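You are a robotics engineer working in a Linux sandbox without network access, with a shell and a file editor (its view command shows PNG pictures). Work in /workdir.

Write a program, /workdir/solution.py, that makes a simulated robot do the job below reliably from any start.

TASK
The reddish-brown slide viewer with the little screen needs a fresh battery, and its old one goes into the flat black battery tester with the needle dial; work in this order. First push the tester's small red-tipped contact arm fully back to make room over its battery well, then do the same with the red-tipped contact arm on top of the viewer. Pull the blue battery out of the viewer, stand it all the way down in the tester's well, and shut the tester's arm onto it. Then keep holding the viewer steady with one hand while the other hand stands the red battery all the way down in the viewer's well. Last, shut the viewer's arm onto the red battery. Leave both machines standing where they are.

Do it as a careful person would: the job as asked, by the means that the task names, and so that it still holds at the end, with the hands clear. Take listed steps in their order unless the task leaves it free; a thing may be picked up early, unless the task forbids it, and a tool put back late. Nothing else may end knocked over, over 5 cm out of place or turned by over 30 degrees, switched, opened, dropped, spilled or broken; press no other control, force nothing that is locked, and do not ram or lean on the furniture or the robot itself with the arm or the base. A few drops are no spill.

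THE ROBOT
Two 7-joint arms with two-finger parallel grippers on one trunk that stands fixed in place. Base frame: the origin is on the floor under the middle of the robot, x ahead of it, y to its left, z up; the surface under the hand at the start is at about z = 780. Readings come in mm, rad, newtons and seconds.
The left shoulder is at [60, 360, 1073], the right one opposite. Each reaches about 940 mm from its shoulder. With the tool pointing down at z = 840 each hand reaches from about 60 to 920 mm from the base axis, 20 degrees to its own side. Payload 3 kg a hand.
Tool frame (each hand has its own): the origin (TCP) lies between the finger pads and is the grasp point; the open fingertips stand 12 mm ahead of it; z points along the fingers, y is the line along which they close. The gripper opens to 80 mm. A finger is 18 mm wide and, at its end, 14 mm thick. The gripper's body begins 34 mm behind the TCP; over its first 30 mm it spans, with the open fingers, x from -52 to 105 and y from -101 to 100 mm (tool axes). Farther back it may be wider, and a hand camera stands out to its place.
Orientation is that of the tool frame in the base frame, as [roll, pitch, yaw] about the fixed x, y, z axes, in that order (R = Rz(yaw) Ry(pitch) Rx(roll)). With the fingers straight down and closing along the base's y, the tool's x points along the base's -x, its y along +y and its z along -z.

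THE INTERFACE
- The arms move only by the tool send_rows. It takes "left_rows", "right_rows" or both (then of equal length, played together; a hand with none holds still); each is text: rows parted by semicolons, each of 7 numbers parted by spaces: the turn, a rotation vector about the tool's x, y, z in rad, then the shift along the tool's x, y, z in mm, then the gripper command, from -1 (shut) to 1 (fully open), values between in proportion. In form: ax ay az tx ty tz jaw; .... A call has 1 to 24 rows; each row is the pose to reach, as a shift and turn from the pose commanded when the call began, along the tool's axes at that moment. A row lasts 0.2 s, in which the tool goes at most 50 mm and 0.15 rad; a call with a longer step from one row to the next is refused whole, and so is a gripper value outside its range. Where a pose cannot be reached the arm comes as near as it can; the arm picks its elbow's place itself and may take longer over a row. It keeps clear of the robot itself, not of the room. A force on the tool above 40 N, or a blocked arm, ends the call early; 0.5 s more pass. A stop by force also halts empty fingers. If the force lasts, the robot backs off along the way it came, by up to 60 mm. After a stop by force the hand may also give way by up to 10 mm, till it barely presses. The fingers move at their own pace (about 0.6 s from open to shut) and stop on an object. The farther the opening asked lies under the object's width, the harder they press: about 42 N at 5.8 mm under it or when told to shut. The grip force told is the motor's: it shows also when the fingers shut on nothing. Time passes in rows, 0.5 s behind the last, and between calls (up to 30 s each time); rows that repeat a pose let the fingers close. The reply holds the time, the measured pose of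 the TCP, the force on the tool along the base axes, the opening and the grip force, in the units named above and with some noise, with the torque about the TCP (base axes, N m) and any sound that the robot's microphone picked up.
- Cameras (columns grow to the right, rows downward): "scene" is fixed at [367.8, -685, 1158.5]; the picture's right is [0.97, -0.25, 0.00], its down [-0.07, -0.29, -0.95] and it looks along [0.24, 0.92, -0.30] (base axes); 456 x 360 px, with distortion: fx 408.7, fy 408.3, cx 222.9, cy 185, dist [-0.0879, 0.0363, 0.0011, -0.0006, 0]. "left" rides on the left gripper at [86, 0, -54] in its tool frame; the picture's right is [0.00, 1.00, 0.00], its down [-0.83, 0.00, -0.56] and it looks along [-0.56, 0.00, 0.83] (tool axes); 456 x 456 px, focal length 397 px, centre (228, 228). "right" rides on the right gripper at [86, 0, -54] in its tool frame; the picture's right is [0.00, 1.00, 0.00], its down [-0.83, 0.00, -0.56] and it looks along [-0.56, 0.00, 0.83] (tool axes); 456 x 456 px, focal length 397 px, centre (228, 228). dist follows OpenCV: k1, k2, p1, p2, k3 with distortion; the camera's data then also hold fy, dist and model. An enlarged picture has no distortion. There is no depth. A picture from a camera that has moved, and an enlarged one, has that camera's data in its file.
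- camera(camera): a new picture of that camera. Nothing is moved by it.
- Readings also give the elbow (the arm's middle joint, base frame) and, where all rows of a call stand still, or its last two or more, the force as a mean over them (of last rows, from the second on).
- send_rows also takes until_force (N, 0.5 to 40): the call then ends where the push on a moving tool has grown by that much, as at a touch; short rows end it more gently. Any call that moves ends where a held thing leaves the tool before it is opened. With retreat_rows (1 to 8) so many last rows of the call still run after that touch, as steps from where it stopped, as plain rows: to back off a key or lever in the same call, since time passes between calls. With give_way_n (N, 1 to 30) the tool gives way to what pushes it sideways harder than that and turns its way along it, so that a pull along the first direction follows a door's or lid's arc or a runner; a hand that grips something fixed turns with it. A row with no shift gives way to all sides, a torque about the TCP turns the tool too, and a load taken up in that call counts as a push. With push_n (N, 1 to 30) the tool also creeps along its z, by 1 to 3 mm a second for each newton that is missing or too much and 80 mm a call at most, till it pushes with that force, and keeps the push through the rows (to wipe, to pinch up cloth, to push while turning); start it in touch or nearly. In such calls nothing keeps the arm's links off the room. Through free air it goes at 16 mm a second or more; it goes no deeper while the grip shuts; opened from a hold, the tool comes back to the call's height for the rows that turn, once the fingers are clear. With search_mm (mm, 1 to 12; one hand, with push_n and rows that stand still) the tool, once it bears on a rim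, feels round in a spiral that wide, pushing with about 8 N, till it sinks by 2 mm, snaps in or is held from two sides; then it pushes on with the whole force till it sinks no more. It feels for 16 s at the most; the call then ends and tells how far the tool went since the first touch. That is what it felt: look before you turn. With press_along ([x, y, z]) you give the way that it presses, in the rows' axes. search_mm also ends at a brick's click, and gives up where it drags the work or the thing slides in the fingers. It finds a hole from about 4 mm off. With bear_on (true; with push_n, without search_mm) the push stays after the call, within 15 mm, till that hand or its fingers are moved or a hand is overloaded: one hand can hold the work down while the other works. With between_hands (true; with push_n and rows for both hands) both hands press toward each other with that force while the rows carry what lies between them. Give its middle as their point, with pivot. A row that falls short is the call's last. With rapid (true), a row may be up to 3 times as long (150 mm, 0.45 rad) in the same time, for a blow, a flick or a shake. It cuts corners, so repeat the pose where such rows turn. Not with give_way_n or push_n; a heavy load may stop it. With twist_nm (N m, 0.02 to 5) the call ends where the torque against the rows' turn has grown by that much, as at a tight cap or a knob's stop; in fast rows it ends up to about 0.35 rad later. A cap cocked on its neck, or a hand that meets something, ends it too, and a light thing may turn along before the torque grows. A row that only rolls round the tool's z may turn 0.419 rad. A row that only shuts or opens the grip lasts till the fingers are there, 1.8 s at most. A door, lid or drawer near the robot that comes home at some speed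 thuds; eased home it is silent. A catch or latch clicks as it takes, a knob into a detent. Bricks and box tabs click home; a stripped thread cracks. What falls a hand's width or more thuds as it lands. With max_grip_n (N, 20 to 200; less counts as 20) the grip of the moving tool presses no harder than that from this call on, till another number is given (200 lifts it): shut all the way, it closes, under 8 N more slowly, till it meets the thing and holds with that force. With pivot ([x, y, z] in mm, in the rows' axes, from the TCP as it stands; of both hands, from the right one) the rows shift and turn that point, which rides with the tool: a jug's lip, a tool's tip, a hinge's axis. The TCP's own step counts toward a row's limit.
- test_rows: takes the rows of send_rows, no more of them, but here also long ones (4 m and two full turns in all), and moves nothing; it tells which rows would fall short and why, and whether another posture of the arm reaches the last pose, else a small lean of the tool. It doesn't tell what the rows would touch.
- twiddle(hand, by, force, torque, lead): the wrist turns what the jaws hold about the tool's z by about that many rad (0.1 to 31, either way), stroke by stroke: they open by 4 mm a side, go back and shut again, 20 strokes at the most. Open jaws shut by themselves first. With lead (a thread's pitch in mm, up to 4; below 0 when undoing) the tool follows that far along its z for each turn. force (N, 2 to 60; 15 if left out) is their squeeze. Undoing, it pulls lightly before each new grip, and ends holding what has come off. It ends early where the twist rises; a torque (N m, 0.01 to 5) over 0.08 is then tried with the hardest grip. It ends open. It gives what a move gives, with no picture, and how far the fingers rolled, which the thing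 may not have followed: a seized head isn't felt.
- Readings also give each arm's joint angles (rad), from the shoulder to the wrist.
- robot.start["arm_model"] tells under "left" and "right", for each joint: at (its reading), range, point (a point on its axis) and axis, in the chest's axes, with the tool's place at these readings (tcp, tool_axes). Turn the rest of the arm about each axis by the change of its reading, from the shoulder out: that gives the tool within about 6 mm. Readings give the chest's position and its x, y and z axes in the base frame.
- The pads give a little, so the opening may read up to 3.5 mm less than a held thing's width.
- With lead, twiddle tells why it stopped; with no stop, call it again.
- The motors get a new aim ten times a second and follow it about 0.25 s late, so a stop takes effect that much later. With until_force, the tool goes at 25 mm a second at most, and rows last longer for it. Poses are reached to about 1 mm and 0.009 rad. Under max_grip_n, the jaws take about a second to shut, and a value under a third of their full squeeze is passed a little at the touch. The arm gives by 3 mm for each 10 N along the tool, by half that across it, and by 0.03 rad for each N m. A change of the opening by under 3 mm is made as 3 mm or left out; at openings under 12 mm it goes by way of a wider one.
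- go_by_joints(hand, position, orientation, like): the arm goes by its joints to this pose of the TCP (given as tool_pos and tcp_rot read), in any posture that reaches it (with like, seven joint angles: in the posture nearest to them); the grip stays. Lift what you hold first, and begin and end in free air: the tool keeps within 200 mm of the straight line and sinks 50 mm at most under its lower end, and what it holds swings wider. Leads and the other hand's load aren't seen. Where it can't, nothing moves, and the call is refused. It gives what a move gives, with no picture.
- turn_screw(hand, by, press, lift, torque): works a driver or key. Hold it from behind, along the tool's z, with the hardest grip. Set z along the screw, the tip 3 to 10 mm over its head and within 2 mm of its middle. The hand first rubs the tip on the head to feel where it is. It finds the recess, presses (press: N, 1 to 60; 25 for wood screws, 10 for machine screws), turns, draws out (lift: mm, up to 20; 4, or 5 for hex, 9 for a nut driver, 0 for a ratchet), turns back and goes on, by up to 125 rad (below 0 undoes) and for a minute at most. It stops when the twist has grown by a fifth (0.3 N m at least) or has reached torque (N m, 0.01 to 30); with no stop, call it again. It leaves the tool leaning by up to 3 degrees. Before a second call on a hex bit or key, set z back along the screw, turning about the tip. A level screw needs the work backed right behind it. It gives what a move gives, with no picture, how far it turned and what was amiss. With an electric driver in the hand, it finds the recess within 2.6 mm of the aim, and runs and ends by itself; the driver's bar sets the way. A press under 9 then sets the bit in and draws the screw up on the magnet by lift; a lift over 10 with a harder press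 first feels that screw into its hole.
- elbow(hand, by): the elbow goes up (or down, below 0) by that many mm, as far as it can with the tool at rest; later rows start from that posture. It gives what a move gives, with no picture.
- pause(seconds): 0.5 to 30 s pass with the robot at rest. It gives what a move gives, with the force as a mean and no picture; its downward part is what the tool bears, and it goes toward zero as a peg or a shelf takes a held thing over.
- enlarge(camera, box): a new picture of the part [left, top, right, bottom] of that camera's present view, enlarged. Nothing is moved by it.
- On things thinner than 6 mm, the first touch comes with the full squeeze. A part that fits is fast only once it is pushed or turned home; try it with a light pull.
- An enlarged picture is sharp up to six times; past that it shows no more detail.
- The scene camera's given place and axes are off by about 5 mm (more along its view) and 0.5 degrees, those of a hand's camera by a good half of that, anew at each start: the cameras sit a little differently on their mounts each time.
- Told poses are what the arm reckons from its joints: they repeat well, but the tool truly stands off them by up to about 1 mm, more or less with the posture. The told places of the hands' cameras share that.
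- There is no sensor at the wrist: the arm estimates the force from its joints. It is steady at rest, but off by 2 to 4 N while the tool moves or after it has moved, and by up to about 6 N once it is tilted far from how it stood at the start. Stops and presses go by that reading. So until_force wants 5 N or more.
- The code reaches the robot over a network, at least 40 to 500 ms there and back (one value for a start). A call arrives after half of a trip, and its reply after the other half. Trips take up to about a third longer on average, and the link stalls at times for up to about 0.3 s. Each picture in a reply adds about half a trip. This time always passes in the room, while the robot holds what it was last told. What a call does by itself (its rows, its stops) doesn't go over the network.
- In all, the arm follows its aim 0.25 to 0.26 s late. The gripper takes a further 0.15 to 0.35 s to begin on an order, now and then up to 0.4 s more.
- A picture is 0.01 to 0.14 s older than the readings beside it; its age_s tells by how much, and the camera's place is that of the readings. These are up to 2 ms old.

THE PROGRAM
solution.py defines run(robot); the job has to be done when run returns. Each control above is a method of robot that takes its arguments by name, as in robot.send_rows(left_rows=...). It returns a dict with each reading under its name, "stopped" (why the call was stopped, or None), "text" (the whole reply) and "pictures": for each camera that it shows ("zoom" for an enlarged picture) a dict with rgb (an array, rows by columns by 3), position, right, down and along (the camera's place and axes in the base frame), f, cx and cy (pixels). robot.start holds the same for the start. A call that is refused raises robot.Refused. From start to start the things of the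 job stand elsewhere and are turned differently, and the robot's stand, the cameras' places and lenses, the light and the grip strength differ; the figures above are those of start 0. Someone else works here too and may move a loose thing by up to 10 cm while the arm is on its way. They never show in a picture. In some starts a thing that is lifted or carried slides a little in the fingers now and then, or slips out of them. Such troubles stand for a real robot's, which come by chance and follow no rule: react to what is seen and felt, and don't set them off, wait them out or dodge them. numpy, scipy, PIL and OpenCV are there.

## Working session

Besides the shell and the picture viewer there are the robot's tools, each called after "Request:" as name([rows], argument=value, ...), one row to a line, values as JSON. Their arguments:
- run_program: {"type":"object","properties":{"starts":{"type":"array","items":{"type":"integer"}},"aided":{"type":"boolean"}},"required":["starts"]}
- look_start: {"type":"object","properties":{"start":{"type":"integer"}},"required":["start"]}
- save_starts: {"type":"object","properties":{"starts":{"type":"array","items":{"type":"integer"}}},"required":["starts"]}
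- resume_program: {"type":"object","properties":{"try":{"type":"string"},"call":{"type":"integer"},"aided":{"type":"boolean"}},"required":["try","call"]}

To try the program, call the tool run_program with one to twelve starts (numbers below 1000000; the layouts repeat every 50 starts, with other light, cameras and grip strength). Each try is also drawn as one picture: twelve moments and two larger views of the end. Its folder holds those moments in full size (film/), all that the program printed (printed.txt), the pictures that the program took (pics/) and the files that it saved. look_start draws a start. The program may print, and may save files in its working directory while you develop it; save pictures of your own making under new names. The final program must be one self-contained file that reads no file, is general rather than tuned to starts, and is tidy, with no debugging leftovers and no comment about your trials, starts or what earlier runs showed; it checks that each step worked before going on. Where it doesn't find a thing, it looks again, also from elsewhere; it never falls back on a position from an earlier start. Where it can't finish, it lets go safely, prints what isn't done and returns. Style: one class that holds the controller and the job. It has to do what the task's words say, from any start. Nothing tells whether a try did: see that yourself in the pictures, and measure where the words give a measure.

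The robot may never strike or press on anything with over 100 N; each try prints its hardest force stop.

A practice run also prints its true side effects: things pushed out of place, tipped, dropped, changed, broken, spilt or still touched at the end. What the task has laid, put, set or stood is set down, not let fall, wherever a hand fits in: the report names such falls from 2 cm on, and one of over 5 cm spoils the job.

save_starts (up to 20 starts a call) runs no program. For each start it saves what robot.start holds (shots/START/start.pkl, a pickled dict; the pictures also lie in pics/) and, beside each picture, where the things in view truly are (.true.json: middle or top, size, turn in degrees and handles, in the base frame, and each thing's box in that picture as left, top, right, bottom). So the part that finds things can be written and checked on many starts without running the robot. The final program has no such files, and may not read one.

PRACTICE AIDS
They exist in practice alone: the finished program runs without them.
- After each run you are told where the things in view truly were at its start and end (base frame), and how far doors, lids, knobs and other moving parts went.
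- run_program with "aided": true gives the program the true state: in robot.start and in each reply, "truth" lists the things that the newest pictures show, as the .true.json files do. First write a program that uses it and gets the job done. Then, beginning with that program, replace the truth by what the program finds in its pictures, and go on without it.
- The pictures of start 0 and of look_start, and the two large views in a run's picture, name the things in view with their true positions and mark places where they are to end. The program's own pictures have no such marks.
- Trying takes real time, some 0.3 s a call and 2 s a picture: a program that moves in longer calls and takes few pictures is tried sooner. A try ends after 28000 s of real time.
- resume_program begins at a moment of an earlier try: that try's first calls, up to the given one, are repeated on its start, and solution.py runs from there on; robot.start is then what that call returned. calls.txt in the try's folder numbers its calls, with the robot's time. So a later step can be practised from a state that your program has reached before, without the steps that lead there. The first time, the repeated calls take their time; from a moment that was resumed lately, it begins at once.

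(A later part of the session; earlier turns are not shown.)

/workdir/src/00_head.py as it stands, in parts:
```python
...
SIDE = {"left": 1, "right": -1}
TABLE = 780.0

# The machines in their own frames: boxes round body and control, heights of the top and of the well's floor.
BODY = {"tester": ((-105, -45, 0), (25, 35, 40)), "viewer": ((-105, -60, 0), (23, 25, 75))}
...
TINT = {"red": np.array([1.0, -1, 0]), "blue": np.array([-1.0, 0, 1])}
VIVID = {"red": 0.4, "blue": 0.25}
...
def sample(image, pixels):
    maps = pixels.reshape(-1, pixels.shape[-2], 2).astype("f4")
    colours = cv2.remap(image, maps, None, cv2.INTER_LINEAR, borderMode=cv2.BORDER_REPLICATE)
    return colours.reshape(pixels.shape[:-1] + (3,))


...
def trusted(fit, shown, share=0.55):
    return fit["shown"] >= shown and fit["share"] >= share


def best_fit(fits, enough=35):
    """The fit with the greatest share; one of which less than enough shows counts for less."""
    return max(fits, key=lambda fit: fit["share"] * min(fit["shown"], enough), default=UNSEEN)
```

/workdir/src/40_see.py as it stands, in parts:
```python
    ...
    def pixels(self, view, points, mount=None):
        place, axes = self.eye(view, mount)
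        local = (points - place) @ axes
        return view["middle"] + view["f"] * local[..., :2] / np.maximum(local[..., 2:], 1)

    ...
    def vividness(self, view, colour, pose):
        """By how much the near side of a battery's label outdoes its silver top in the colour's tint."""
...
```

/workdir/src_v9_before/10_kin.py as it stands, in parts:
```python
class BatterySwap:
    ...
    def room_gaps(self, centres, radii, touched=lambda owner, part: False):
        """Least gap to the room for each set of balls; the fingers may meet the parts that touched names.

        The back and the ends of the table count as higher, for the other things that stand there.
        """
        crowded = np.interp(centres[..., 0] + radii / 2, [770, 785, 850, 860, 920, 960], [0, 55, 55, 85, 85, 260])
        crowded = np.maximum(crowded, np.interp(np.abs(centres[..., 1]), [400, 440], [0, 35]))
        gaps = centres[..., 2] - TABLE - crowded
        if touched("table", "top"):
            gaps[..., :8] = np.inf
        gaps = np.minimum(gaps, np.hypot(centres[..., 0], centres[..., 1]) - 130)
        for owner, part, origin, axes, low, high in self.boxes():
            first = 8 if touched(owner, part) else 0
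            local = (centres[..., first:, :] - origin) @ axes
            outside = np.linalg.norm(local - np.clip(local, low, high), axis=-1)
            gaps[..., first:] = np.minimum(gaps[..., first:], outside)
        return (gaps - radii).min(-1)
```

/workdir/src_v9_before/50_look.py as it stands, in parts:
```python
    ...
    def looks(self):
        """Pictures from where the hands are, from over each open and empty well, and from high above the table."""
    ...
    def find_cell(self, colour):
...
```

```bash
cd /workdir; cat src/40_see.py src/50_look.py
```

```text
    # ---------------------------------------------------------------- seeing

    def view(self, hand):
        """A picture of the hand's camera, with the camera's told place and the arms that may be in its way."""
        picture = self.robot.camera(camera=hand)["pictures"][hand]
        rgb, place = picture["rgb"].astype("f4"), np.array(picture["position"])
        balls = [self.balls(side, self.joints(side)[None], self.state[side + "_gripper_width"]) for side in HANDS]
        centres, radii = np.vstack([b[0][0] for b in balls]), np.hstack([b[1] for b in balls])
        apart = (np.linalg.norm(centres - place, axis=1) > radii) & (radii > 5)
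        return dict(hand=hand, rgb=rgb, logs=np.log(rgb + 10), place=place, centres=centres[apart], radii=radii[apart],
                    boxes=self.hand_boxes("left") + self.hand_boxes("right"),
                    axes=np.stack([picture[key] for key in ("right", "down", "along")], 1),
                    f=picture["f"], middle=np.array([picture["cx"], picture["cy"]]) - 0.5)

    def eye(self, view, mount=None):
        """The camera's place and axes, corrected by how it sits on its mount."""
        mount = self.mount[view["hand"]] if mount is None else mount
        return view["place"] + view["axes"] @ mount[:3], view["axes"] @ Rotation.from_rotvec(mount[3:]).as_matrix()

    def pixels(self, view, points, mount=None):
        place, axes = self.eye(view, mount)
        local = (points - place) @ axes
        return view["middle"] + view["f"] * local[..., :2] / np.maximum(local[..., 2:], 1)

    def in_sight(self, view, points, own):
        """Which points lie in the picture with nothing before them; own names the boxes that they belong to."""
        rays = self.eye(view)[0] - points
        clear = (np.abs(self.pixels(view, points) - view["middle"]) < view["middle"] - 5).all(1)
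        for owner, part, origin, axes, low, high in view["boxes"] + self.boxes():
            if not own(owner, part):
                bounds = (np.array([low, high])[:, None] - (points - origin) @ axes) / (rays @ axes + 1e-9)
                clear &= np.minimum(bounds.max(0).min(1), 1) < np.maximum(bounds.min(0).max(1), 0.01)
        offsets = view["centres"] - points[:, None]
        nearest = np.clip(offsets @ rays[..., None] / (rays * rays).sum(1)[:, None, None], 0, 1) * rays[:, None]
        return clear & (np.linalg.norm(offsets - nearest, axis=2) > 0.9 * view["radii"]).all(1)

    def scan(self, view, figure, guesses, shifts, width):
        """The guesses, best first, each shifted so that its figure lies on edges to within width mm."""
        width = max(1.2, width * view["f"] / np.linalg.norm(guesses[0][:3] - view["place"]))
        soft, scores = cv2.GaussianBlur(view["logs"], (0, 0), 0.6 * width), []
        for guess in guesses:
            lines = figure(guess)
            middles, lefts = across(self.pixels(view, lines[:, :2] + shifts[:, None, None]))
            rise = sample(soft, middles + width * lefts) - sample(soft, middles - width * lefts)
            scores.append(np.tanh((rise * lines[:, 2]).sum(-1) / 0.5).mean(1))
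        order = np.argsort(-np.max(scores, 1))
        return [np.r_[guesses[i][:3] + shifts[scores[i].argmax()], guesses[i][3:]] for i in order]

    def match(self, view, lines, reach):
        """For each stroke the nearest clear edge within reach pixels: its pixel, normal, trust and greatest trust."""
        ends = self.pixels(view, lines[:, :2])
        middles, lefts = across(ends)
        steps = np.arange(-reach - 2, reach + 2.1, 0.5)
        rgb = sum(sample(view["rgb"], (k * ends[:, :1] + (1 - k) * ends[:, 1:]) + steps[:, None] * lefts[:, None])
                  for k in (0.25, 0.5, 0.75)) / 3
        signal = (rgb / (rgb.mean(1, keepdims=True) + 10) * lines[:, None, 2]).sum(-1)
        rise = 6 * gaussian_filter1d(signal, 1.8, order=1, mode="nearest")
        before, at, after = rise[:, :-2], rise[:, 1:-1], rise[:, 2:]
        merit = np.tanh(at / 0.3) * ((at >= before) & (at > after)) * np.exp(-(steps[1:-1] / reach) ** 2 / 2)
        rows, best = np.arange(len(lines)), merit.argmax(1)
        before, at, after = before[rows, best], at[rows, best], after[rows, best]
        offsets = steps[best + 1] + np.clip(0.25 * (after - before) / (2 * at - before - after + 1e-9), -0.5, 0.5)
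        worth = np.clip(np.linalg.norm(ends[:, 1] - ends[:, 0], axis=1) / 2.5, 0, 1)
        trust = worth * np.clip((at - 0.08) / 0.15, 0, 1) * (merit.max(1) > 0)
        return middles + offsets[:, None] * lefts, lefts, trust, worth

    def refine(self, view, figure, pose, prior, spread, own):
        """Fit a figure to the picture's edges. Gives its pose, how much of it shows and the share that fits."""
        shown = self.in_sight(view, figure(pose)[:, :2].mean(1), own)
        if not shown.any():
            return dict(UNSEEN, pose=pose)
        scale = view["f"] / np.linalg.norm(pose[:3] - view["place"])

        def misfits(pose, mount=None):
            return ((self.pixels(view, figure(pose)[shown, :2].mean(1), mount) - targets) * lefts).sum(1)

        for reach in (2.0 + 1.5 * scale, 2.0 + 0.5 * scale, 2.0):
            targets, lefts, trust, worth = self.match(view, figure(pose)[shown], round(reach))
            pose = solve(misfits, trust, pose, prior, np.array(spread, float), reach / 2)
        good = trust * (np.abs(misfits(pose)) < 0.7 + 0.15 * scale)
        return dict(pose=pose, shown=worth.sum(), share=good.sum() / max(worth.sum(), 1),
                    misfits=misfits, trust=good, mask=shown)

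    def sight_machine(self, view, name, near, slack=0.6):
        """Fit the marks on a machine's top to the picture, near a pose; at_well counts the well's fitting strokes."""
        coarse, fine = top_figure(name, 6), top_figure(name, 3)
        guesses = near + np.outer(np.linspace(-0.1, 0.1, 7), [0, 0, 0, 1])
        stride = 1.35 + slack / 4
        pose = self.scan(view, lambda pose: placed(coarse, pose[:3], about_z(pose[3])), guesses,
                         stride * combinations(range(-6, 7), range(-6, 7), [0]), 0.85 * stride)[0]
        known, self.machine = self.machine, dict(self.machine, **{name: pose})
        fit = self.refine(view, lambda pose: placed(fine, pose[:3], about_z(pose[3])), pose,
                          np.r_[near[:2], TABLE, near[3]], (4, 4, slack, 0.06),
                          lambda owner, part: (owner, part) == (name, "body"))
        self.machine = known
        return dict(fit, at_well=fit["shown"] and fit["trust"] @ (fine[fit["mask"], 0, 0] > -20))

    def level(self, view, height):
        """A grid over the table at some height, the picture's colours there, and which of them it shows."""
        xs, ys = np.arange(300, 900, GRID), np.arange(-600, 520, GRID)
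        grid = combinations(xs, ys, [TABLE + height]).reshape(len(xs), len(ys), 3)
        pixels = self.pixels(view, grid)
        inside = (np.abs(pixels - view["middle"]) < view["middle"]).all(-1)
        return grid, sample(view["logs"], pixels), inside

    def seek_machine(self, view, name):
        """The best fit of a machine anywhere in the picture and turned any way."""
        grid, logs, inside = self.level(view, TOP[name])
        if not inside.any():
            return UNSEEN
        logs = (logs - np.median(logs[inside], axis=0)) * inside[..., None]
        slopes = np.array(np.gradient(cv2.GaussianBlur(logs.mean(-1), (0, 0), 0.8)), "f4")
        slopes /= np.hypot(*slopes) + 0.08
        middle, yaws, scores = np.array([-35, -22, TOP[name]]), np.radians(np.arange(-180, 180, 4)), []
        marks = placed(top_figure(name, 2), -middle, np.eye(3))
        for yaw in yaws:
            lines = placed(marks, 0, about_z(yaw))
            middles, rights = across(lines[:, :2, :2] / GRID)
            kernel = np.zeros((71, 71, 2), "f4")
            np.add.at(kernel, tuple(np.rint(middles + 35).astype(int).T), -rights * lines[:, 2, :1])
            scores.append(sum(cv2.filter2D(slopes[k], -1, kernel[..., k]) for k in (0, 1)))
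        scores, fits = np.array(scores) * (cv2.GaussianBlur(logs @ PAINT[name], (0, 0), 2) > 0.25), []
        for _ in range(4):
            turn, row, column = np.unravel_index(scores.argmax(), scores.shape)
            scores[:, max(row - 4, 0):row + 5, max(column - 4, 0):column + 5] = -np.inf
            pose = np.r_[grid[row, column] - about_z(yaws[turn]) @ middle, yaws[turn]]
            fits.append(self.sight_machine(view, name, pose, 4))
        return best_fit((fit for fit in fits if fit["at_well"] > 8), 40)

    def fit_mount(self, hand, name, fits):
        """Find how the camera sits on its mount from fits of one machine in pictures from all round."""
        def misfits(values):
            return np.concatenate([fit["misfits"](np.r_[values[:2], TABLE, values[2]], values[3:]) for fit in fits])

        prior = np.r_[fits[0]["pose"][[0, 1, 3]], np.zeros(6)]
        values, spread = prior, np.array([10, 10, 0.1, 3, 3, 4, 0.006, 0.006, 0.006])
        for tolerance in (50, 3, 1):
            values = solve(misfits, np.concatenate([fit["trust"] for fit in fits]), values, prior, spread, tolerance)
        self.machine[name], self.mount[hand] = np.r_[values[:2], TABLE, values[2]], values[3:]

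    def sight_arm(self, view, name):
        """Fit the red tip of a machine's contact arm to the picture; the pose's last value is the arm's angle."""
        origin, axes = self.frame(name)

        def corners(pose):
            return pose[:3] + TIP_CORNERS @ arm_axes(pose[3]) @ axes.T

        def outline(pose):
            hull = cv2.convexHull(self.pixels(view, corners(pose)).astype("f4"), clockwise=True, returnPoints=False)
            return np.append(hull, hull[0])

        guesses = [np.r_[origin + axes @ hinge(name), angle] for angle in np.radians(np.arange(-2, 104, 1.5))]
        pose = self.scan(view, lambda pose: strokes(corners(pose)[outline(pose)], TINT["red"], 2), guesses,
                         np.zeros((1, 3)), 0.7)[0]
        lines = strokes(TIP_CORNERS[outline(pose)], TINT["red"], 2)
        fit = self.refine(view, lambda pose: placed(lines, pose[:3], axes @ arm_axes(pose[3]).T), pose, pose,
                          (0.1, 0.1, 0.1, 0.1), lambda owner, part: (owner, part) == (name, "arm"))
        tips = self.pixels(view, np.array([corners(fit["pose"] + [0, 0, 0, turn]).mean(0) for turn in (0, 0.05)]))
        return dict(fit, telling=np.linalg.norm(tips[1] - tips[0]))

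    def sight_cell(self, view, colour, guesses, shifts, spread, owner=None, tries=1):
        """Fit a battery to the picture, starting from the likeliest of the guesses and shifts."""
        eye = self.eye(view)[0]

        def figure(pose):
            return cell_figure(colour, pose, eye)

        def own(whose, part):
            return part == "cell" and whose in (colour, owner)

        poses = self.scan(view, figure, guesses, shifts, 1.2)[:tries]
        return best_fit(self.refine(view, figure, pose, pose, spread, own) for pose in poses)

    def sight_loose(self, view, colour, near):
        """Fit a battery that stands or lies close to a pose, either way round."""
        steps, lying = np.arange(-15, 15.1, 1.5), lies(near)
        swivels = np.outer(np.linspace(-0.3, 0.3, 7) if lying else [0], [0, 0, 0, 1, 0])
        return best_fit(self.sight_cell(view, colour, pose + swivels, combinations(steps, steps, [0]),
                                        (4, 4, 0.5, 0.1 * lying, 0), tries=2) for pose in (near, upended(near)))

    def sight_in_well(self, view, colour, name):
        steps = np.arange(-2, 2.1, 1)
        return self.sight_cell(view, colour, [cell_pose(self.frame(name)[0] + FLOOR[name] * UP, UP)],
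                               combinations(steps, steps, [0]), (1, 1, 0.5, 0, 0), name)

    def sight_load(self, view, colour):
        """Fit the battery in the camera's own hand, unless seen end-on; it may have slid, turned or be upside down."""
        tcp, turn = self.tool(view["hand"])
        foot, axis = np.array(self.carried[view["hand"]]) @ turn.T
        if np.linalg.norm(np.cross(self.eye(view)[0] - tcp - foot, axis)) < 2.2 * CELL_RADIUS:
            return UNSEEN
        ahead = np.cross(turn[:, 1], UP)
        heading, tilt, guesses = np.arctan2(ahead[1], ahead[0]), np.arctan2(axis @ ahead, axis[2]), []
        for angle in np.linspace(-0.5, 0.5, 21):
            middle = Rotation.from_rotvec(angle * turn[:, 1]).apply(foot + axis * CELL_LENGTH / 2)
            guesses.append(np.r_[tcp + middle, heading, tilt + angle])
        steps, axes = np.arange(-2, 2.1, 1), [ahead, UP, turn[:, 1]]
        shifts = combinations(steps, steps, steps) @ axes
        kept = self.sight_cell(view, colour, guesses[10:11], shifts, (1, 1, 1, 0, 0.001), view["hand"])
        shifts = combinations(np.arange(-9, 9.1, 1.2), np.arange(-12, 6.1, 1.5), steps[1:-1]) @ axes
        slid, turned = (self.sight_cell(view, colour, poses, shifts, (3, 3, 3, 0, 0.1), view["hand"], tries=8)
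                        for poses in (guesses, [upended(guesses[10])]))
        if turned["share"] > max(kept["share"], slid["share"]) + 0.15:
            return turned
        return slid if (slid["share"] - kept["share"]) * slid["shown"] > 6 else kept

    def support(self, place):
        """The height above the table of what lies beneath a place."""
        for name in self.machine:
            origin, axes = self.frame(name)
            local = ((place - origin) @ axes)[:2]
            if (local > BODY[name][0][:2]).all() and (local < BODY[name][1][:2]).all():
                return TOP[name]
        return 0.0

    def patches(self, view, tint, height, count):
        """The places at some height where small patches stand out most by a tint."""
        grid, logs, inside = self.level(view, height)
        raised = cv2.morphologyEx(cv2.GaussianBlur(logs @ tint, (0, 0), 1), cv2.MORPH_TOPHAT, np.ones((19, 19)))
        amount, spots = cv2.GaussianBlur(np.clip(raised - 0.1, 0, 0.5), (0, 0), 2.5) * inside, []
        while amount.max() > 0.04 and len(spots) < count:
            spots.append(grid.reshape(-1, 3)[amount.argmax()])
            amount[np.linalg.norm(grid - spots[-1], axis=-1) < 28] = 0
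        return spots

    def vividness(self, view, colour, pose):
        """By how much the near side of a battery's label outdoes its silver top in the colour's tint."""
        foot, axis = cell_ends(pose)
        near = np.cross(axis, np.cross(self.eye(view)[0] - foot, axis))
        label = foot + CELL_RADIUS * near / np.linalg.norm(near) + np.outer(np.arange(8, 34, 2), axis)
        top = foot + GRIP_HEIGHT * axis * (axis[2] > -0.5)
        tints = sample(view["logs"], self.pixels(view, np.vstack([label, top]))) @ TINT[colour]
        return np.percentile(tints[:-1], 70) - tints[-1]

    def seek_cell(self, view, colour):
        """The best fit of a battery that stands or lies anywhere on the table or on a machine."""
        eye, fits = self.eye(view)[0], []
        shifts = combinations(range(-15, 16, 2), range(-15, 16, 2), [0])
        labels, caps = self.patches(view, TINT[colour], 18, 8), self.patches(view, SILVER, CAP, 8)
        for number, spot in enumerate(labels + caps):
            for height in (0, *TOP.values()):
                x, y, z = spot + (eye - spot) * height / (eye - spot)[2]
                if self.support(np.array([x, y, z])) == height:
                    standing = [np.array([x, y, TABLE + height + CELL_LENGTH / 2, 0, tilt]) for tilt in (0, np.pi)]
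                    lying = [np.array([x, y, TABLE + height + CELL_RADIUS, heading, np.pi / 2])
                             for heading in np.radians(np.arange(0, 360, 12))]
                    fits += [self.sight_cell(view, colour, guesses, shifts, (4, 4, 1.5, turn, 0))
                             for guesses, turn in ((standing, 0), (lying, 0.1))[:1 + (number < len(labels))]]
        return best_fit(fit for fit in fits if self.vividness(view, colour, fit["pose"]) > VIVID[colour])

    # ---------------------------------------------------------------- looking

    def face(self, name, lean, hands=HANDS, sector=ALL_ROUND):
        """Point a hand and its camera at a machine from a sector of the machine's frame. Gives the hand, or None."""
        origin, axes = self.frame(name)
        heading, extra = self.random.uniform((sector[0], -0.4), (sector[1], 0.4), (100, 2)).T
        turns = axes @ attitude(heading, lean + extra, 0)
        places = origin + axes @ [-25, -8, TOP[name]] - 130 * turns[:, :, 2]
        ways = [way for hand in hands for way in self.feasible(
            hand, turns, places[:, None], 25 * np.abs(extra), lambda owner, part: False, 0.1, 80)]
        return next((way["hand"] for way in cheapest(self.nearby(ways))[:4] if self.take_up(way)), None)

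    def overlook(self, hand, x, y):
        """Hold the hand's camera high above a place on the table, looking straight down."""
        swivel = np.linspace(-1.5, 1.5, 7)
        turns = attitude(np.pi + swivel, CAMERA_TILT, np.pi)
        places = np.array([x, y, TABLE + 480]) - turns @ CAMERA_PLACE
        ways = self.feasible(hand, turns, places[:, None], 18 * np.abs(swivel), lambda owner, part: False, 0, 80)
        return any(self.take_up(way) for way in ways[:2])

    def looks(self):
        """Pictures from where the hands are, from over each open and empty well, and from high above the table."""
        self.let_go()
        yield from map(self.view, HANDS)
        for name in list(self.machine):
            hand = self.is_open(name) and not self.loaded[name] and self.face(name, 0.2)
            if hand:
                yield self.view(hand)
        for hand, x, y in LOOKOUTS:
            if self.overlook(hand, x, y):
                yield self.view(hand)

    def find_machines(self, *names):
        missing = list(names)
        for view in self.looks():
            for name in missing.copy():
                fit = self.seek_machine(view, name)
                if trusted(fit, 40, 0.75):
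                    self.machine[name] = np.r_[fit["pose"][:2], TABLE, fit["pose"][3]]
                    missing.remove(name)
            if not missing:
                return
        raise RuntimeError(f"the {missing[0]} is nowhere to be seen")

    def find_cell(self, colour):
        for view in self.looks():
            for name in self.machine:
                if self.is_open(name) and not self.loaded[name] and self.in_well(view, colour, name):
                    self.loaded[name] = colour
                    return
            fit = self.seek_cell(view, colour)
            if trusted(fit, 30, 0.62):
                self.loose[colour] = fit["pose"]
                return
        raise RuntimeError(f"the {colour} battery is nowhere to be seen")

    def calibrate(self, hand):
        """Roll the hand above a machine and work out from three pictures how its camera is mounted."""
        low, high = self.chain[hand]["low"][6], self.chain[hand]["high"][6]
        for name in ("tester", "tester", "viewer", "viewer"):
            if self.face(name, 0, [hand]):
                posture, fits = self.joints(hand), []
                rolls = (low + high) / 2 + np.array([-1.9, 0, 1.9])
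                for roll in rolls if posture[6] < rolls[1] else rolls[::-1]:
                    way = np.r_[posture[:6], roll]
                    if self.go(hand, way) or self.park(OTHER[hand]) and self.go(hand, way):
                        fits.append(self.sight_machine(self.view(hand), name, self.machine[name], 4))
                if sum(trusted(fit, 40) for fit in fits) == 3:
                    return self.fit_mount(hand, name, fits)
                self.find_machines(name)
        raise RuntimeError(f"the {hand} camera gets no clear view of either machine")

    def check_machine(self, view, name):
        """Correct the machine's pose by the picture. False if it has moved so that plans have to be made anew."""
        known = self.machine[name]
        way = self.eye(view)[0] - known[:3] - TOP[name] * UP
        if way[2] < 0.45 * np.linalg.norm(way):
            return True
        fit = self.sight_machine(view, name, known)
        if fit["shown"] < 20:
            return True
        if not trusted(fit, 20):
            self.find_machines(name)
            return False
        self.machine[name] = fit["pose"]
        return np.linalg.norm(fit["pose"][:2] - known[:2]) < 8 and abs(fit["pose"][3] - known[3]) < 0.08

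    def check_arm(self, hand, name):
        """Read the contact arm's angle from a picture that shows it well, from one side after another if need be."""
        for sector in (None, *ARM_SECTORS):
            if sector:
                self.let_go()
                hand = self.face(name, 0.5, sector=sector) or hand
            view = self.view(hand)
            if self.check_machine(view, name):
                fit = self.sight_arm(view, name)
                if trusted(fit, 10, 0.45) and fit["telling"] > 2.5:
                    self.angle[name] = fit["pose"][3]
                    return
        raise RuntimeError(f"the {name}'s contact arm can't be made out")

    def check_load(self, view, colour, tilt=0.05):
        """Correct the carried battery's place in the hand by the picture. True if it is there and upright."""
        hand = view["hand"]
        if not self.carried[hand]:
            return False
        fit = self.sight_load(view, colour)
        tcp, turn = self.tool(hand)
        if trusted(fit, 35, 0.45):
            foot, axis = cell_ends(fit["pose"])
            self.carried[hand] = ((foot - tcp) @ turn, axis @ turn)
        return turn[2] @ self.carried[hand][1] > np.cos(tilt)

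    def in_well(self, view, colour, name):
        return trusted(self.sight_in_well(view, colour, name), 12, 0.45)

    def is_open(self, name):
        return self.angle[name] > ARM_OPEN - 0.028

    def is_shut(self, name):
        return self.angle[name] < ARM_SHUT + 0.04
```

```bash
cd /workdir; cat src/60_job.py src/90_run.py
```

```text
    # ---------------------------------------------------------------- the job

    def engage(self, name, ways_for, gap, steady=True):
        """Bring a hand to the start of one of the ways, with the other one holding the machine steady, or None."""
        if not (steady and self.still_held()):
            self.let_go()
        way, hold = self.pair_up(name, ways_for) if steady else (next(iter(cheapest(ways_for(2))), None), None)
        if hold is not self.holding:
            self.let_go()
        if way and self.carried[way["hand"]] and hold is not self.holding:
            self.take_up(way)
            if not self.carrier():
                return None
        if way and (hold is self.holding or self.hold(hold)):
            if not self.carried[way["hand"]]:
                self.set_jaw(way["hand"], gap)
            if np.linalg.norm(self.joints(way["hand"]) - way["joints"]) < 0.05 or self.take_up(way):
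                return way
        self.let_go()
        return None

    def swing(self, name, opening):
        """Push the machine's contact arm fully back, or shut it onto the battery, harder with each attempt."""
        presses = 0
        for _ in range(8):
            way = self.engage(name, lambda effort: self.ways_to_swing(name, opening, effort), 0)
            if not (way and self.check_machine(self.view(way["hand"]), name)):
                continue
            hand, (origin, axes) = way["hand"], self.frame(name)
            path = origin + (self.opening_path if opening else self.shutting_path)(name, axes.T @ way["turn"]) @ axes.T
            onward = axes @ (arm_axes(ARM_OPEN)[2] if opening else -UP)
            depth, force = (1 + 2 * presses, 8) if opening else (8 + 3 * presses, 14 + 7 * presses)
            if self.follow(hand, path[1:-1], step=[30, 6] + [9] * 8):
                self.follow(hand, [path[-1] + depth * onward], step=2, until_force=force)
                presses = min(presses + 1, 2)
            back = self.aim[hand][0] - 10 * onward
            self.follow(hand, [back, back + (20 if opening else 40) * UP - 25 * way["turn"][:, 2]], step=[10, 30])
            self.angle[name] = ARM_OPEN if opening else ARM_SHUT
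            self.check_arm(hand, name)
            if (self.is_open if opening else self.is_shut)(name):
                self.angle[name] = ARM_OPEN if opening else ARM_SHUT
                return
        raise RuntimeError(f"the {name}'s contact arm would not {'open' if opening else 'shut'}")

    def grasp(self, hand, pose, height):
        """Close the fingers on the battery at a pose and lift it to a height."""
        self.set_jaw(hand, 0)
        (tcp, turn), width = self.tool(hand), self.state[hand + "_gripper_width"]
        if width > 1.5 * CELL_RADIUS:
            squared = np.array([1, 0, 1] if width < 3 * CELL_RADIUS else [0, 1, 0]) * (cell_ends(pose)[1] @ turn)
            axis = squared / np.linalg.norm(squared)
            self.carried[hand] = ((pose[:3] - tcp) @ turn * [1, 0, 1] - axis * CELL_LENGTH / 2, axis)
        if not self.rise(hand, height):
            self.rise(hand, height)

    def release(self, hand, gap, height):
        self.carried[hand] = None
        self.set_jaw(hand, gap)
        self.rise(hand, height)

    def pull(self, source, name):
        """Take the battery out of one machine's well, with a grip that suits the named machine too."""
        onward = self.ways_at_well(name, 2)
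        way = self.engage(source, lambda effort: favour(self.ways_at_well(source, effort), onward), CELL_GAP)
        if way and self.check_machine(self.view(way["hand"]), source):
            hand, foot = way["hand"], self.frame(source)[0] + FLOOR[source] * UP
            place = foot - grip_offset(way["turn"])
            self.follow(hand, [place + 70 * UP, place + 30 * UP], step=25)
            if self.follow(hand, [place], step=5, until_force=10):
                self.grasp(hand, cell_pose(foot, UP), way["path"][0, 2])
            else:
                self.rise(hand, way["path"][0, 2])
            self.loaded[source] = None

    def pick(self, colour, name):
        """Take up a loose battery, with a grip that suits the named machine, watching it on the way down."""
        self.let_go()
        pose, ways = self.loose[colour], self.ways_to_pick(colour, 1) or self.ways_to_pick(colour, 4)
        if pose[4] < 1:
            goal, _ = self.pair_up(name, lambda effort: favour(self.ways_at_well(name, effort), ways))
            ways = favour(ways, [goal] if goal else [])
        if not ways:
            self.loose.pop(colour)
            return
        way = cheapest(ways)[0]
        hand, height = way["hand"], way["path"][0, 2]
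        self.set_jaw(hand, way["gap"])
        if not self.take_up(way):
            return
        for above in (32, 0) if lies(pose) else (32, 0, 0):
            fit = self.sight_loose(self.view(hand), colour, self.loose[colour])
            if not trusted(fit, 20, 0.4):
                self.loose.pop(colour)
                break
            self.loose[colour], moved = fit["pose"], fit["pose"] - pose
            if np.linalg.norm(moved[:3]) > 12 or np.abs(moved[3:]).max() > 0.15:
                break
            if not self.follow(hand, [way["path"][-1] + moved[:3] + above * UP], step=5, until_force=10):
                break
        else:
            return self.grasp(hand, self.loose.pop(colour), height)
        self.rise(hand, height)

    def set_down(self, hand, colour):
        """Put the carried battery on a free patch of the table."""
        self.let_go()
        for _ in range(5):
            way = next(iter(self.ways_to_set_down(hand)), None) if self.carried[hand] else None
            if not (way and self.take_up(way) and self.carried[hand]):
                continue
            if way["tilt"] or self.check_load(self.view(hand), colour, 0.12):
                (place, turn), (foot, axis) = self.aim[hand], self.carried[hand]
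                pose, rest = cell_pose(place + turn @ foot, turn @ axis), TABLE + rest_height(way["tilt"])
                self.follow(hand, place + np.outer(rest - pose[2] + [8, -5], UP), step=[5, 2], until_force=7)
                self.loose[colour] = np.r_[pose[:2], rest, pose[3], way["tilt"]]
                return self.release(hand, self.state[hand + "_gripper_width"] + 22, place[2])

    def lower(self, hand, colour, name):
        """Stand the carried battery all the way down in the well beneath it and let go; on the rim, try aside."""
        height, depth = self.aim[hand][0][2], TOP[name] - FLOOR[name]

        def seat():
            origin, axes = self.frame(name)
            foot, axis = self.carried[hand]
            return origin + axes @ nudge + (FLOOR[name] + 10) * UP - self.aim[hand][1] @ (foot + 10 * axis)

        for nudge in NUDGES:
            view = self.view(hand)
            if not (self.check_machine(view, name) and self.check_load(view, colour)):
                return False
            place = seat()
            above = self.follow(hand, place + np.outer([78, depth + 6], UP), step=5, until_force=8)
            if above and self.check_load(self.view(hand), colour) and (name == "tester" or self.still_held()):
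                if np.linalg.norm(seat() - place) > 1.2:
                    place = seat()
                self.follow(hand, place + np.outer([depth + 4, depth - 4, 4, -4], UP), step=[3, 2, 5, 2], until_force=7)
                if self.carried[hand] and self.tool(hand)[0][2] < place[2] + 6:
                    self.release(hand, CELL_GAP, height)
                    return True
            self.rise(hand, height)
            if not above or name == "viewer" and not self.still_held():
                return False
        return False

    def insert(self, hand, colour, name):
        """Stand the carried battery in the machine's well; if that fails, on the table, to be gripped afresh."""
        for _ in range(4):
            if not self.carried[hand]:
                return False
            way = self.engage(name, lambda effort: self.ways_at_well(name, effort), 0, name == "viewer")
            if way and self.lower(hand, colour, name):
                view, self.loaded[name] = self.view(hand), colour
                if not (self.check_machine(view, name) and self.in_well(view, colour, name)):
                    self.loaded[name] = None
                    self.find_cell(colour)
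                return self.loaded[name] == colour
        self.set_down(hand, colour)
        if not self.carrier():
            self.check_arm(hand, name)
            if not self.is_open(name):
                self.swing(name, True)
        return False

    def bring(self, colour, name):
        """Get a battery from wherever it is into the machine's well."""
        for _ in range(30):
            source = next((source for source in self.loaded if self.loaded[source] == colour), None)
            if self.carrier():
                if self.insert(self.carrier(), colour, name):
                    return
            elif source:
                self.pull(source, name)
            elif colour in self.loose:
                self.pick(colour, name)
            else:
                self.find_cell(colour)
        raise RuntimeError(f"the {colour} battery would not go into the {name}")

    def survey(self):
        self.find_machines("viewer", "tester")
        self.find_cell("red")
        for hand in HANDS:
            self.calibrate(hand)
        for _ in range(3):
            hand = self.face("viewer", 0)
            if hand and self.check_machine(self.view(hand), "viewer"):
                break

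    def stand_clear(self, colour):
        """Put down what is still carried and take both hands away."""
        self.let_go()
        if self.carrier():
            self.set_down(self.carrier(), colour)
        for hand in sorted(HANDS, key=lambda hand: -self.tool(hand)[0][2]):
            self.park(hand)

    def work(self):
        steps = [("find the machines and the red battery", self.survey),
                 ("push the tester's contact arm back", lambda: self.swing("tester", True)),
                 ("push the viewer's contact arm back", lambda: self.swing("viewer", True)),
                 ("move the blue battery into the tester", lambda: self.bring("blue", "tester")),
                 ("shut the tester's contact arm", lambda: self.swing("tester", False)),
                 ("stand the red battery in the viewer", lambda: self.bring("red", "viewer")),
                 ("shut the viewer's contact arm", lambda: self.swing("viewer", False))]
        try:
            while steps:
                steps[0][1]()
                steps.pop(0)
        except (RuntimeError, self.robot.Refused) as trouble:
            print(f"Stopped: {trouble}. Not done: {'; '.join(words for words, _ in steps)}.")
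        self.stand_clear("red" if self.loaded["tester"] else "blue")


def run(robot):
    BatterySwap(robot).work()
```

```bash
cd /workdir; cat dev/t_hue.py; echo ------; cat dev/t_hue2.py; echo ------; cat dev/aid.py; echo ------; cat dev/topple.py; echo -----; cat dev/replay.py; ls runs | tail -40
```

```text
from replay import *
np.set_printoptions(precision=2,suppress=True,linewidth=200)
def cols(b,view,pose):
    foot,axis=cell_ends(pose);near=np.cross(axis,np.cross(b.eye(view)[0]-foot,axis))
    label=foot+CELL_RADIUS*near/np.linalg.norm(near)+np.outer(np.arange(8,34,2),axis)
    top=foot+GRIP_HEIGHT*axis*(axis[2]>-.5)
    L=sample(view['logs'],b.pixels(view,np.vstack([label,top])));return L,label
out=[]
b=make()
for f in sorted(glob.glob('/workdir/runs/0[23]*/*.pkl'))[int(sys.argv[1])::2]:
    try: d,v=load2(b,f)
    except Exception: continue
    T=d['truth'] or []
    spare=[t for t in T if t['name']=='rechargeable battery']+[t for t in T if t['name']=='battery' and t['yaw']==-157 and t['centre'][0]>790]
    for t in spare:
        for tilt in(0,np.pi):
            p=np.r_[t['centre'],0,tilt];L,label=cols(b,v,p)
            if b.in_sight(v,label,lambda o,p:False).all(): out.append(('spare',f,L,np.linalg.norm(p[:3]-v['place'])))
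    tag=d['tag']
    if tag=='pick' and b.loose and len(list(b.loose.values())[0])==5:
        col='blue' if 'blue' in b.loose else 'red';p=b.loose[col]
        if any(t['name']=='battery' and np.linalg.norm(t['centre']-p[:3])<4 for t in T):
            L,label=cols(b,v,p);out.append((col,f,L,np.linalg.norm(p[:3]-v['place'])))
    if tag=='lower' and b.carried[d['hand']] and '/029_' not in f and not b.loaded['tester']:
        tcp,turn=b.tool(d['hand']);foot,axis=np.array(b.carried[d['hand']])@turn.T
        if np.linalg.norm(np.cross(b.eye(v)[0]-tcp-foot,axis))>55:
            L,label=cols(b,v,cell_pose(tcp+foot,axis));out.append(('held',f,L,100))
pickle.dump(out,open('/tmp/hue%s.pkl'%sys.argv[1],'wb'))
------
import pickle,numpy as np
np.set_printoptions(precision=2,suppress=True,linewidth=200)
D=pickle.load(open('/tmp/hue0.pkl','rb'))+pickle.load(open('/tmp/hue1.pkl','rb'))
def m(L,k,rel):
    X=L[:-1]-rel*L[-1];return np.percentile(X[:,k]-np.delete(X,k,1).max(1),70)
def old(L,k): t=L@([-1,0,1] if k==2 else [1,-1,0]);return np.percentile(t[:-1],70)-t[-1]
for kind,k in(('blue',2),('held',2),('spare',2),('red',0),('spare',0)):
    E=[d for d in D if d[0]==kind]
    if kind=='held': print('  red among held:',sorted({d[1].split('/')[3] for d in E if old(d[2],2)<0}));E=[d for d in E if old(d[2],2)>0]
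    print(kind,'as','blue' if k else 'red',len(E))
    for name,x in(('old',[old(d[2],k) for d in E]),('absolute lead',[m(d[2],k,0) for d in E]),('lead over cap',[m(d[2],k,1) for d in E])):
        x=np.sort(x);print('   ',name.ljust(14),x[:5],'median %.2f'%np.median(x),x[-5:])
------


import pickle, time, sys, traceback
T0=time.time();LOG=open('log.txt','w');DEPTH=[0];N=[0];TRUTH=[[]];B_=BatterySwap
def fmt(v):
        if 'rgb' in v: return '#%d'%v['n']
        if 'share' in v: return 'fit(%.0f %.2f %s%s)'%(v['shown'],v['share'],fmt(v.get('pose',0)),' tell %.1f'%v['telling'] if 'telling' in v else '')
        if 'cost' in v: return 'way(%s c%.0f lean%.2f%s)'%(v['hand'],v['cost'],np.arccos(-v['turn'][2,2]),' g%s'%fmt(v['grip']) if 'grip' in v else '')
        return '{'+', '.join('%s:%s'%(k,fmt(x)) for k,x in v.items())+'}'
    if isinstance(v,np.ndarray): return '['+' '.join(('%.1f' if abs(x)>7 else '%.3f')%x for x in v.ravel()[:9])+']'
    if isinstance(v,(tuple,list)): return '('+', '.join(map(fmt,v[:4]))+')'
    if callable(v): return '_'
    if isinstance(v,(float,np.floating)): return '%.2f'%v
    return str(v)
def log(self,*a): print('%5.0f %4d %3d'%(self.state['time_s'],time.time()-T0,CALLS[0]),' '*DEPTH[0],*a,file=LOG,flush=True)
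CALLS=[0]
def wrap_(name,enter=False,extra=None):
    f=getattr(B_,name)
    def g(self,*a,**k):
        if enter: log(self,'>',name,*map(fmt,a))
        DEPTH[0]+=1
        try: r=f(self,*a,**k)
        finally: DEPTH[0]-=1
        if not enter or r is not None or extra: log(self,'<' if enter else '=',name,*map(fmt,a),'->',fmt(r),extra(self,r,*a) if extra else '')
        return r
    setattr(B_,name,g)
def t_machine(self,r,view,name,*a):
    w=[t for t in view['truth'] if t['name'].startswith(name) and t['name'].endswith(' well')]
    if not w or 'pose' not in r: return ''
    e=r['pose'][:2]-w[0]['top'][:2];return 'ERR %.1f %.1f %.1f yaw %.1f'%(*e,r['pose'][2]-780,(np.degrees(r['pose'][3])-w[0]['yaw']+180)%360-180)
def t_arm(self,r,view,name):
    return ' '.join('deg %.1f TRUE %.1f'%(np.degrees(r['pose'][3]),t['now']) for t in view['truth'] if t['name']==name+' contact arm')
def t_cell(self,r,view,*a):
    B=[t for t in view['truth'] if t['name']=='battery']
    if not B or 'pose' not in r: return ''
    t=min(B,key=lambda t:np.linalg.norm(t['centre']-r['pose'][:3]));return 'ERR %.1f %.1f %.1f tilt %.1f TRUE %d'%(*(r['pose'][:3]-t['centre']),np.degrees(r['pose'][4]),t['tilt'])
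for n in 'swing pull pick set_down lower insert find_machines find_cell calibrate hold stand_clear'.split(): wrap_(n,True)
for n in 'pair_up face overlook'.split(): wrap_(n)
wrap_('fit_mount',extra=lambda self,r,hand,name,f:fmt(self.mount[hand])+fmt(self.machine[name]))
wrap_('grasp',extra=lambda self,r,hand,*a:'w %.1f'%self.state[hand+'_gripper_width'])
wrap_('release',extra=lambda self,r,hand,*a:'')
wrap_('seek_machine',extra=t_machine);wrap_('sight_arm',extra=t_arm)
for n in 'sight_loose sight_load sight_in_well seek_cell'.split(): wrap_(n,extra=t_cell)
_sm=B_.sight_machine
def _sm2(self,view,name,*a):
    r=_sm(self,view,name,*a)
    if sys._getframe(1).f_code.co_name!='seek_machine': log(self,'= sight_machine',fmt(view),name,fmt(r),t_machine(self,r,view,name))
    return r
B_.sight_machine=_sm2
_settle=B_.settle_aim
def _s2(self,hand,reply,place,turn):
    had=self.carrier();ok=_settle(self,hand,reply,place,turn);CALLS[0]+=1
    if reply['stopped']: log(self,'STOP',sys._getframe(2).f_code.co_name,reply['stopped'][:110],'short',fmt(place-self.tool(hand)[0]),'F',reply[hand+'_wrist_force'])
    elif not ok: log(self,'SHORT',sys._getframe(2).f_code.co_name,fmt(place-self.tool(hand)[0]),'F',reply[hand+'_wrist_force'])
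    if had and not self.carrier(): log(self,'LOST',had)
    return ok
B_.settle_aim=_s2
_view=B_.view
def _v2(self,hand):
    cam=self.robot.camera;got=[]
    class P:
        def camera(s,**k): got.append(cam(**k));return got[0]
    real,self.robot=self.robot,P()
    try: v=_view(self,hand)
    finally: self.robot=real
    T=got[0].get('truth') or [];T=T['things'] if isinstance(T,dict) else T
    N[0]+=1;CALLS[0]+=1;tag=sys._getframe(1).f_code.co_name;v.update(n=N[0],truth=T)
    pickle.dump(dict(pic=got[0]['pictures'][hand],truth=T,state={k:x for k,x in self.state.items() if k not in('pictures','truth','text')},hand=hand,tag=tag,
        me={k:getattr(self,k) for k in 'mount machine angle loaded loose carried'.split()}),open('%02d_%s_%s.pkl'%(N[0],hand,tag),'wb'))
    return v
B_.view=_v2
_hop=B_.hop
def _h2(self,hand,goal,pose=None):
    real=self.robot
    if type(real).__name__=='P': return _hop(self,hand,goal,pose)
    class P:
        proxy=1;Refused=real.Refused
        def go_by_joints(s,**k):
            try: return real.go_by_joints(**k)
            except real.Refused as e:
                log(self,'REFUSED',hand,str(e)[:300],'from',fmt(self.joints(hand)),'to',fmt(np.array(k['like'])),'gaps',fmt(self.gaps(hand,np.linspace(self.joints(hand),k['like'],30)).min(0)));raise
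    self.robot=P()
    try: return _hop(self,hand,goal,pose)
    finally: self.robot=real
B_.hop=_h2
_route=B_.route
def _r2(self,hand,goal):
    r=_route(self,hand,goal)
    if r is None: log(self,'NOROUTE',hand,fmt(self.gaps(hand,np.array([self.joints(hand),goal]))))
    return r
B_.route=_r2
------

_ins=B_.insert;DONE=set();RNG=np.random.default_rng()
def _ins2(self,hand,colour,name):
    if colour not in DONE and self.carried[hand]:
        DONE.add(colour);self.let_go()
        foot,axis=self.carried[hand]
        L=self.machine["tester"][0];x,y,heading=RNG.uniform((L-110,-330,0),(L+110,280,2*np.pi),(900,3)).T
        lean,tilt=np.arctan2(axis[0],-axis[2]),0.7
        turns=attitude(heading,lean-np.copysign(tilt,lean),np.pi)
        spots=np.c_[x,y,np.full(len(x),TABLE+rest_height(tilt)+2)]
        room=self.room_gaps(spots[:,None],np.zeros(1),lambda o,p:o=='table')
        ways=self.feasible(hand,turns,from_above(spots-turns@(foot+axis*25)),RNG.uniform(0,30,len(x))+.3*np.abs(room-50),lambda o,p:o=='table',0.15,56)
        if ways and self.take_up(ways[0]) and self.carried[hand]:
            self.follow(hand,[ways[0]['path'][-1]],step=8);self.release(hand,56,ways[0]['path'][0,2])
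            log(self,'TOPPLED',colour,fmt(ways[0]['path'][-1]))
            return False
    return _ins(self,hand,colour,name)
B_.insert=_ins2
-----
import sys,pickle,glob,re,numpy as np,cv2,time
sys.path.insert(0,'/workdir')
import solution as S
from solution import *
START=pickle.load(open('/workdir/shots/0/start.pkl','rb'))
class R:
    start=START
    class Refused(Exception): pass
def make(): return BatterySwap(R())
def truth_pose(T,name):
    w=[t for t in T if t['name'].endswith('well') and name in t['name']]
    return np.array([*w[0]['top'][:2],780,np.radians(w[0]['yaw'])]) if w else None
def load(b,f):
    d=pickle.load(open(f,'rb'));b.state=dict(START,**d['state']);T=d['truth']
    for name in('viewer','tester'):
        p=truth_pose(T,name)
        if p is not None:
            b.machine[name]=p
            b.loaded[name]=any(t['name']=='battery' and np.hypot(*(t['centre'][:2]-p[:2]))<5 and t['centre'][2]<780+FLOOR[name]+28 for t in T)
        for t in T:
            if t['name']==name+' contact arm': b.angle[name]=np.radians(t['now'])
    b.robot.camera=lambda camera:dict(pictures={camera:d['pic']})
    return d,b.view(d['hand'])
def draw(b,view,lines,mask=None,good=None,s=2):
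    im=cv2.resize(view['rgb'].astype('u1'),None,fx=s,fy=s,interpolation=cv2.INTER_CUBIC)
    if mask is not None: lines=lines[mask]
    P=(b.pixels(view,lines[:,:2].mean(1))+.5)*s-.5
    for i,p in enumerate(P): cv2.circle(im,(int(round(p[0]*16)),int(round(p[1]*16))),20,(0,255,0) if good is None or good[i]>.3 else (255,0,255),-1,cv2.LINE_AA,4)
    return im
def sheet(f,ims,cols):
    ims=list(ims)
    while len(ims)%cols: ims.append(ims[0]*0)
    cv2.imwrite(f,np.vstack([np.hstack(ims[i:i+cols]) for i in range(0,len(ims),cols)])[...,::-1])
def wrap(a): return (a+np.pi)%(2*np.pi)-np.pi
def load2(b,f):
    d=pickle.load(open(f,'rb'));b.state=dict(START,**d['state'])
    for k,v in d['me'].items(): setattr(b,k,v)
    b.robot.camera=lambda camera:dict(pictures={camera:d['pic']})
    return d,b.view(d['hand'])
def crop(b,view,figs,centre,half=70,s=4):
    c=np.rint(b.pixels(view,centre[None])[0]).astype(int);M=np.array([[s,0,-(c[0]-half-.5)*s-.5],[0,s,-(c[1]-half-.5)*s-.5]],float)
    im=cv2.warpAffine((255*(view['rgb']/255)**.6).astype('u1'),M,(2*half*s,2*half*s),flags=cv2.INTER_CUBIC)
    for lines,col in figs:
        for p in b.pixels(view,lines[:,:2].mean(1))@M[:,:2].T+M[:,2]: cv2.circle(im,(int(round(p[0]*16)),int(round(p[1]*16))),22,col,-1,cv2.LINE_AA,4)
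    return im
036_start352
036_start355
036_start362
036_start363
036_start364
036_start365
036_start366
036_start367
037_start402
037_start405
037_start418
037_start419
037_start420
037_start421
037_start422
037_start423
037_start424
037_start425
037_start426
037_start428
038_start512
038_start513
038_start514
038_start515
038_start516
038_start517
038_start529
038_start530
038_start531
038_start532
038_start534
038_start535
039_start350
039_start357
039_start361
039_start371
039_start373
039_start382
039_start390
039_start517
```

```bash
cd /workdir; cat dev/t_seek2.py; echo -----; cat dev/t_start2.py; echo ----; cat dev/t_371.py; echo; ls shots | wc -l; ls shots/0 shots/0/pics
```

```text
from replay import *
for run in sorted(glob.glob('/workdir/runs/01[01]_*')):
    out=[]
    for f,name in((glob.glob(run+'/01_*')[0],'viewer'),(glob.glob(run+'/02_*')[0],'tester')):
        b=make();load(b,glob.glob(run+'/06_*')[0]);load(b,glob.glob(run+'/03_*')[0]);d,v=load(b,f);p=b.machine[name];b.machine={};b.angle={'tester':0,'viewer':.03}
        fit=b.seek_machine(v,name);e=fit.get('pose',p*0)-p
        out.append(f"{name} {e[:3].round(1)} {np.degrees(wrap(e[3])):.1f} {fit['share']:.2f}/{fit['shown']:3.0f}")
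    print(run[-11:],' | '.join(out))
-----
from replay import *
import json
for s in range(int(sys.argv[1]),40,2):
    st=pickle.load(open(f'/workdir/shots/{s}/start.pkl','rb'));r=R();r.start=st;b=BatterySwap(r)
    r.camera=lambda camera:dict(pictures={camera:st['pictures'][camera]})
    T=[t for f in glob.glob(f'/workdir/shots/{s}/pics/*.true.json') for t in (lambda j:j['things'] if isinstance(j,dict) else j)(json.load(open(f)))]
    out=[];V=[b.view(h) for h in HANDS]
    for name in('viewer','tester'):
        p=truth_pose(T,name)
        for v in V:
            continue;fit=0;ok='pose' in fit and p is not None and np.hypot(*(fit['pose']-p)[:2])<10 and abs(wrap(fit['pose'][3]-p[3]))<.1
            out.append('%s%s %3.0f %.2f'%(name[0],'+' if ok else '-',fit['shown'],fit['share']))
        if p is not None: b.machine[name]=p
    B=[t for t in T if t['name']=='battery' and t['centre'][0]<740 and t['centre'][2]<810]
    for v in V:
        fit=b.seek_cell(v,'red');ok=B and 'pose' in fit and np.linalg.norm(fit['pose'][:3]-B[0]['centre'])<10
        out.append('r%s %3.0f %.2f viv %.2f'%('+' if ok else '-',fit['shown'],fit['share'],b.vividness(v,'red',fit['pose']) if 'pose' in fit else 0)+(str(fit['pose'].round()) if not ok and fit['share']>.45 else ''))
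    print('%2d'%s,' | '.join(out),flush=True)
----
from replay import *
ims=[]
for n in(26,27,52,61,65,66):
    f=glob.glob('/workdir/runs/039_start371/%02d_*.pkl'%n)[0];b=make();d,v=load2(b,f);ims.append(v['rgb'].astype('u1'))
sheet('/tmp/s.png',ims,3)

40
shots/0:
pics
start.pkl

shots/0/pics:
000_left.json
000_left.png
000_left.true.json
000_right.json
000_right.png
000_right.true.json
000_scene.json
000_scene.png
000_scene.true.json
```

```bash
cd /workdir; export OMP_NUM_THREADS=1; python3 - <<'EOF'
import re
def sub(f,a,b):
    s=open(f).read();assert s.count(a)==1,(f,a,s.count(a));open(f,'w').write(s.replace(a,b))
sub('src/10_kin.py','''        The back and the ends of the table count as higher, for the other things that stand there.
        """
        crowded = np.interp(centres[..., 0] + radii / 2, [770, 785, 850, 860, 920, 960], [0, 55, 55, 85, 85, 260])
''','''        The ends of the table and its back, well behind the tester, count as higher for the other things there.
        """
        behind = centres[..., 0] + radii / 2 - self.machine.get("tester", [NEAREST_TESTER])[0]
        crowded = np.interp(behind, [185, 200, 265, 275, 335, 375], [0, 55, 55, 85, 85, 260])
''')
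sub('src/00_head.py','TABLE = 780.0\n','TABLE = 780.0\nNEAREST_TESTER = 585.0\n')
sub('src/40_see.py','''    def vividness(self, view, colour, pose):
        """By how much the near side of a battery's label outdoes its silver top in the colour's tint."""
''','''    def has_colour(self, view, colour, pose):
        """Whether the colour prevails on the near side of a battery's label, and far more than on its silver top."""
''')
sub('src/40_see.py','''        tints = sample(view["logs"], self.pixels(view, np.vstack([label, top]))) @ TINT[colour]
        return np.percentile(tints[:-1], 70) - tints[-1]
''','''        logs, channel = sample(view["logs"], self.pixels(view, np.vstack([label, top]))), TINT[colour].argmax()
        leads = logs[:-1, channel] - np.delete(logs[:-1], channel, 1).max(1)
        tints = (logs[:-1] - logs[-1]) @ TINT[colour]
        return np.percentile(leads, 70) > 0.05 and np.percentile(tints, 70) > VIVID[colour]
''')
sub('src/40_see.py','self.vividness(view, colour, fit["pose"]) > VIVID[colour])','self.has_colour(view, colour, fit["pose"]))')
sub('src/50_look.py','''    def find_cell(self, colour):
        for view in self.looks():
''','''    def find_cell(self, colour):
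        """Look for a battery till it shows clearly; failing that, go by the best of the likely sightings."""
        fits = []
        for view in self.looks():
''')
sub('src/50_look.py','''            if trusted(fit, 30, 0.62):
                self.loose[colour] = fit["pose"]
                return
        raise RuntimeError(f"the {colour} battery is nowhere to be seen")
''','''            if trusted(fit, 30, 0.5):
                fits.append(fit)
                if fit["share"] > 0.62:
                    break
        if not fits:
            raise RuntimeError(f"the {colour} battery is nowhere to be seen")
        self.loose[colour] = best_fit(fits, 30)["pose"]
''')
EOF
./mk.sh; awk 'length>120' solution.py; ls /tmp/hue*.pkl; cd dev; python3 t_hue2.py
```

```text
/tmp/hue0.pkl
/tmp/hue1.pkl
blue as blue 51
    old            [0.01 0.02 0.06 0.09 0.17] median 0.86 [1.27 1.28 1.32 1.44 1.5 ]
    absolute lead  [-0.29 -0.18 -0.1  -0.08 -0.04] median 0.40 [0.46 0.46 0.46 0.46 0.49]
    lead over cap  [0.01 0.02 0.06 0.09 0.09] median 0.49 [0.64 0.66 0.66 0.75 0.83]
  red among held: ['022_start53', '022_start54', '022_start63', '022_start64', '022_start66', '022_start71', '022_start73', '024_start111', '024_start56', '024_start58', '024_start59', '024_start80', '024_start82', '024_start83', '024_start84', '024_start86', '024_start88', '027_start100', '027_start102', '027_start110', '027_start118', '027_start119', '027_start120', '027_start124', '027_start127', '031_start130', '031_start131', '031_start135', '031_start139', '031_start94', '036_start364', '036_start366', '039_start361', '039_start371', '039_start390']
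held as blue 68
    old            [0.47 0.54 0.55 0.58 0.59] median 0.84 [1.   1.04 1.07 1.08 1.09]
    absolute lead  [0.23 0.25 0.26 0.27 0.28] median 0.41 [0.52 0.52 0.52 0.53 0.54]
    lead over cap  [0.29 0.33 0.34 0.35 0.35] median 0.46 [0.54 0.54 0.57 0.57 0.57]
spare as blue 813
    old            [-0.83 -0.82 -0.77 -0.76 -0.75] median -0.39 [0.33 0.35 0.35 0.38 0.61]
    absolute lead  [-1.11 -1.1  -1.07 -1.07 -1.07] median -0.57 [-0.21 -0.21 -0.18 -0.11 -0.1 ]
    lead over cap  [-0.83 -0.82 -0.77 -0.76 -0.75] median -0.47 [0.11 0.18 0.19 0.2  0.23]
red as red 280
    old            [-0.22 -0.09 -0.06 -0.06 -0.04] median 0.99 [1.23 1.24 1.24 1.24 1.26]
    absolute lead  [-0.03 -0.    0.    0.    0.  ] median 1.07 [1.36 1.37 1.39 1.39 1.4 ]
    lead over cap  [-0.36 -0.16 -0.12 -0.11 -0.1 ] median 0.99 [1.23 1.24 1.24 1.24 1.26]
spare as red 813
    old            [-0.39 -0.35 -0.33 -0.32 -0.31] median 0.05 [0.41 0.41 0.41 0.42 0.44]
    absolute lead  [-0.33 -0.29 -0.27 -0.26 -0.24] median 0.13 [0.56 0.57 0.57 0.57 0.59]
    lead over cap  [-0.55 -0.39 -0.36 -0.35 -0.35] median 0.05 [0.41 0.41 0.41 0.42 0.44]
```

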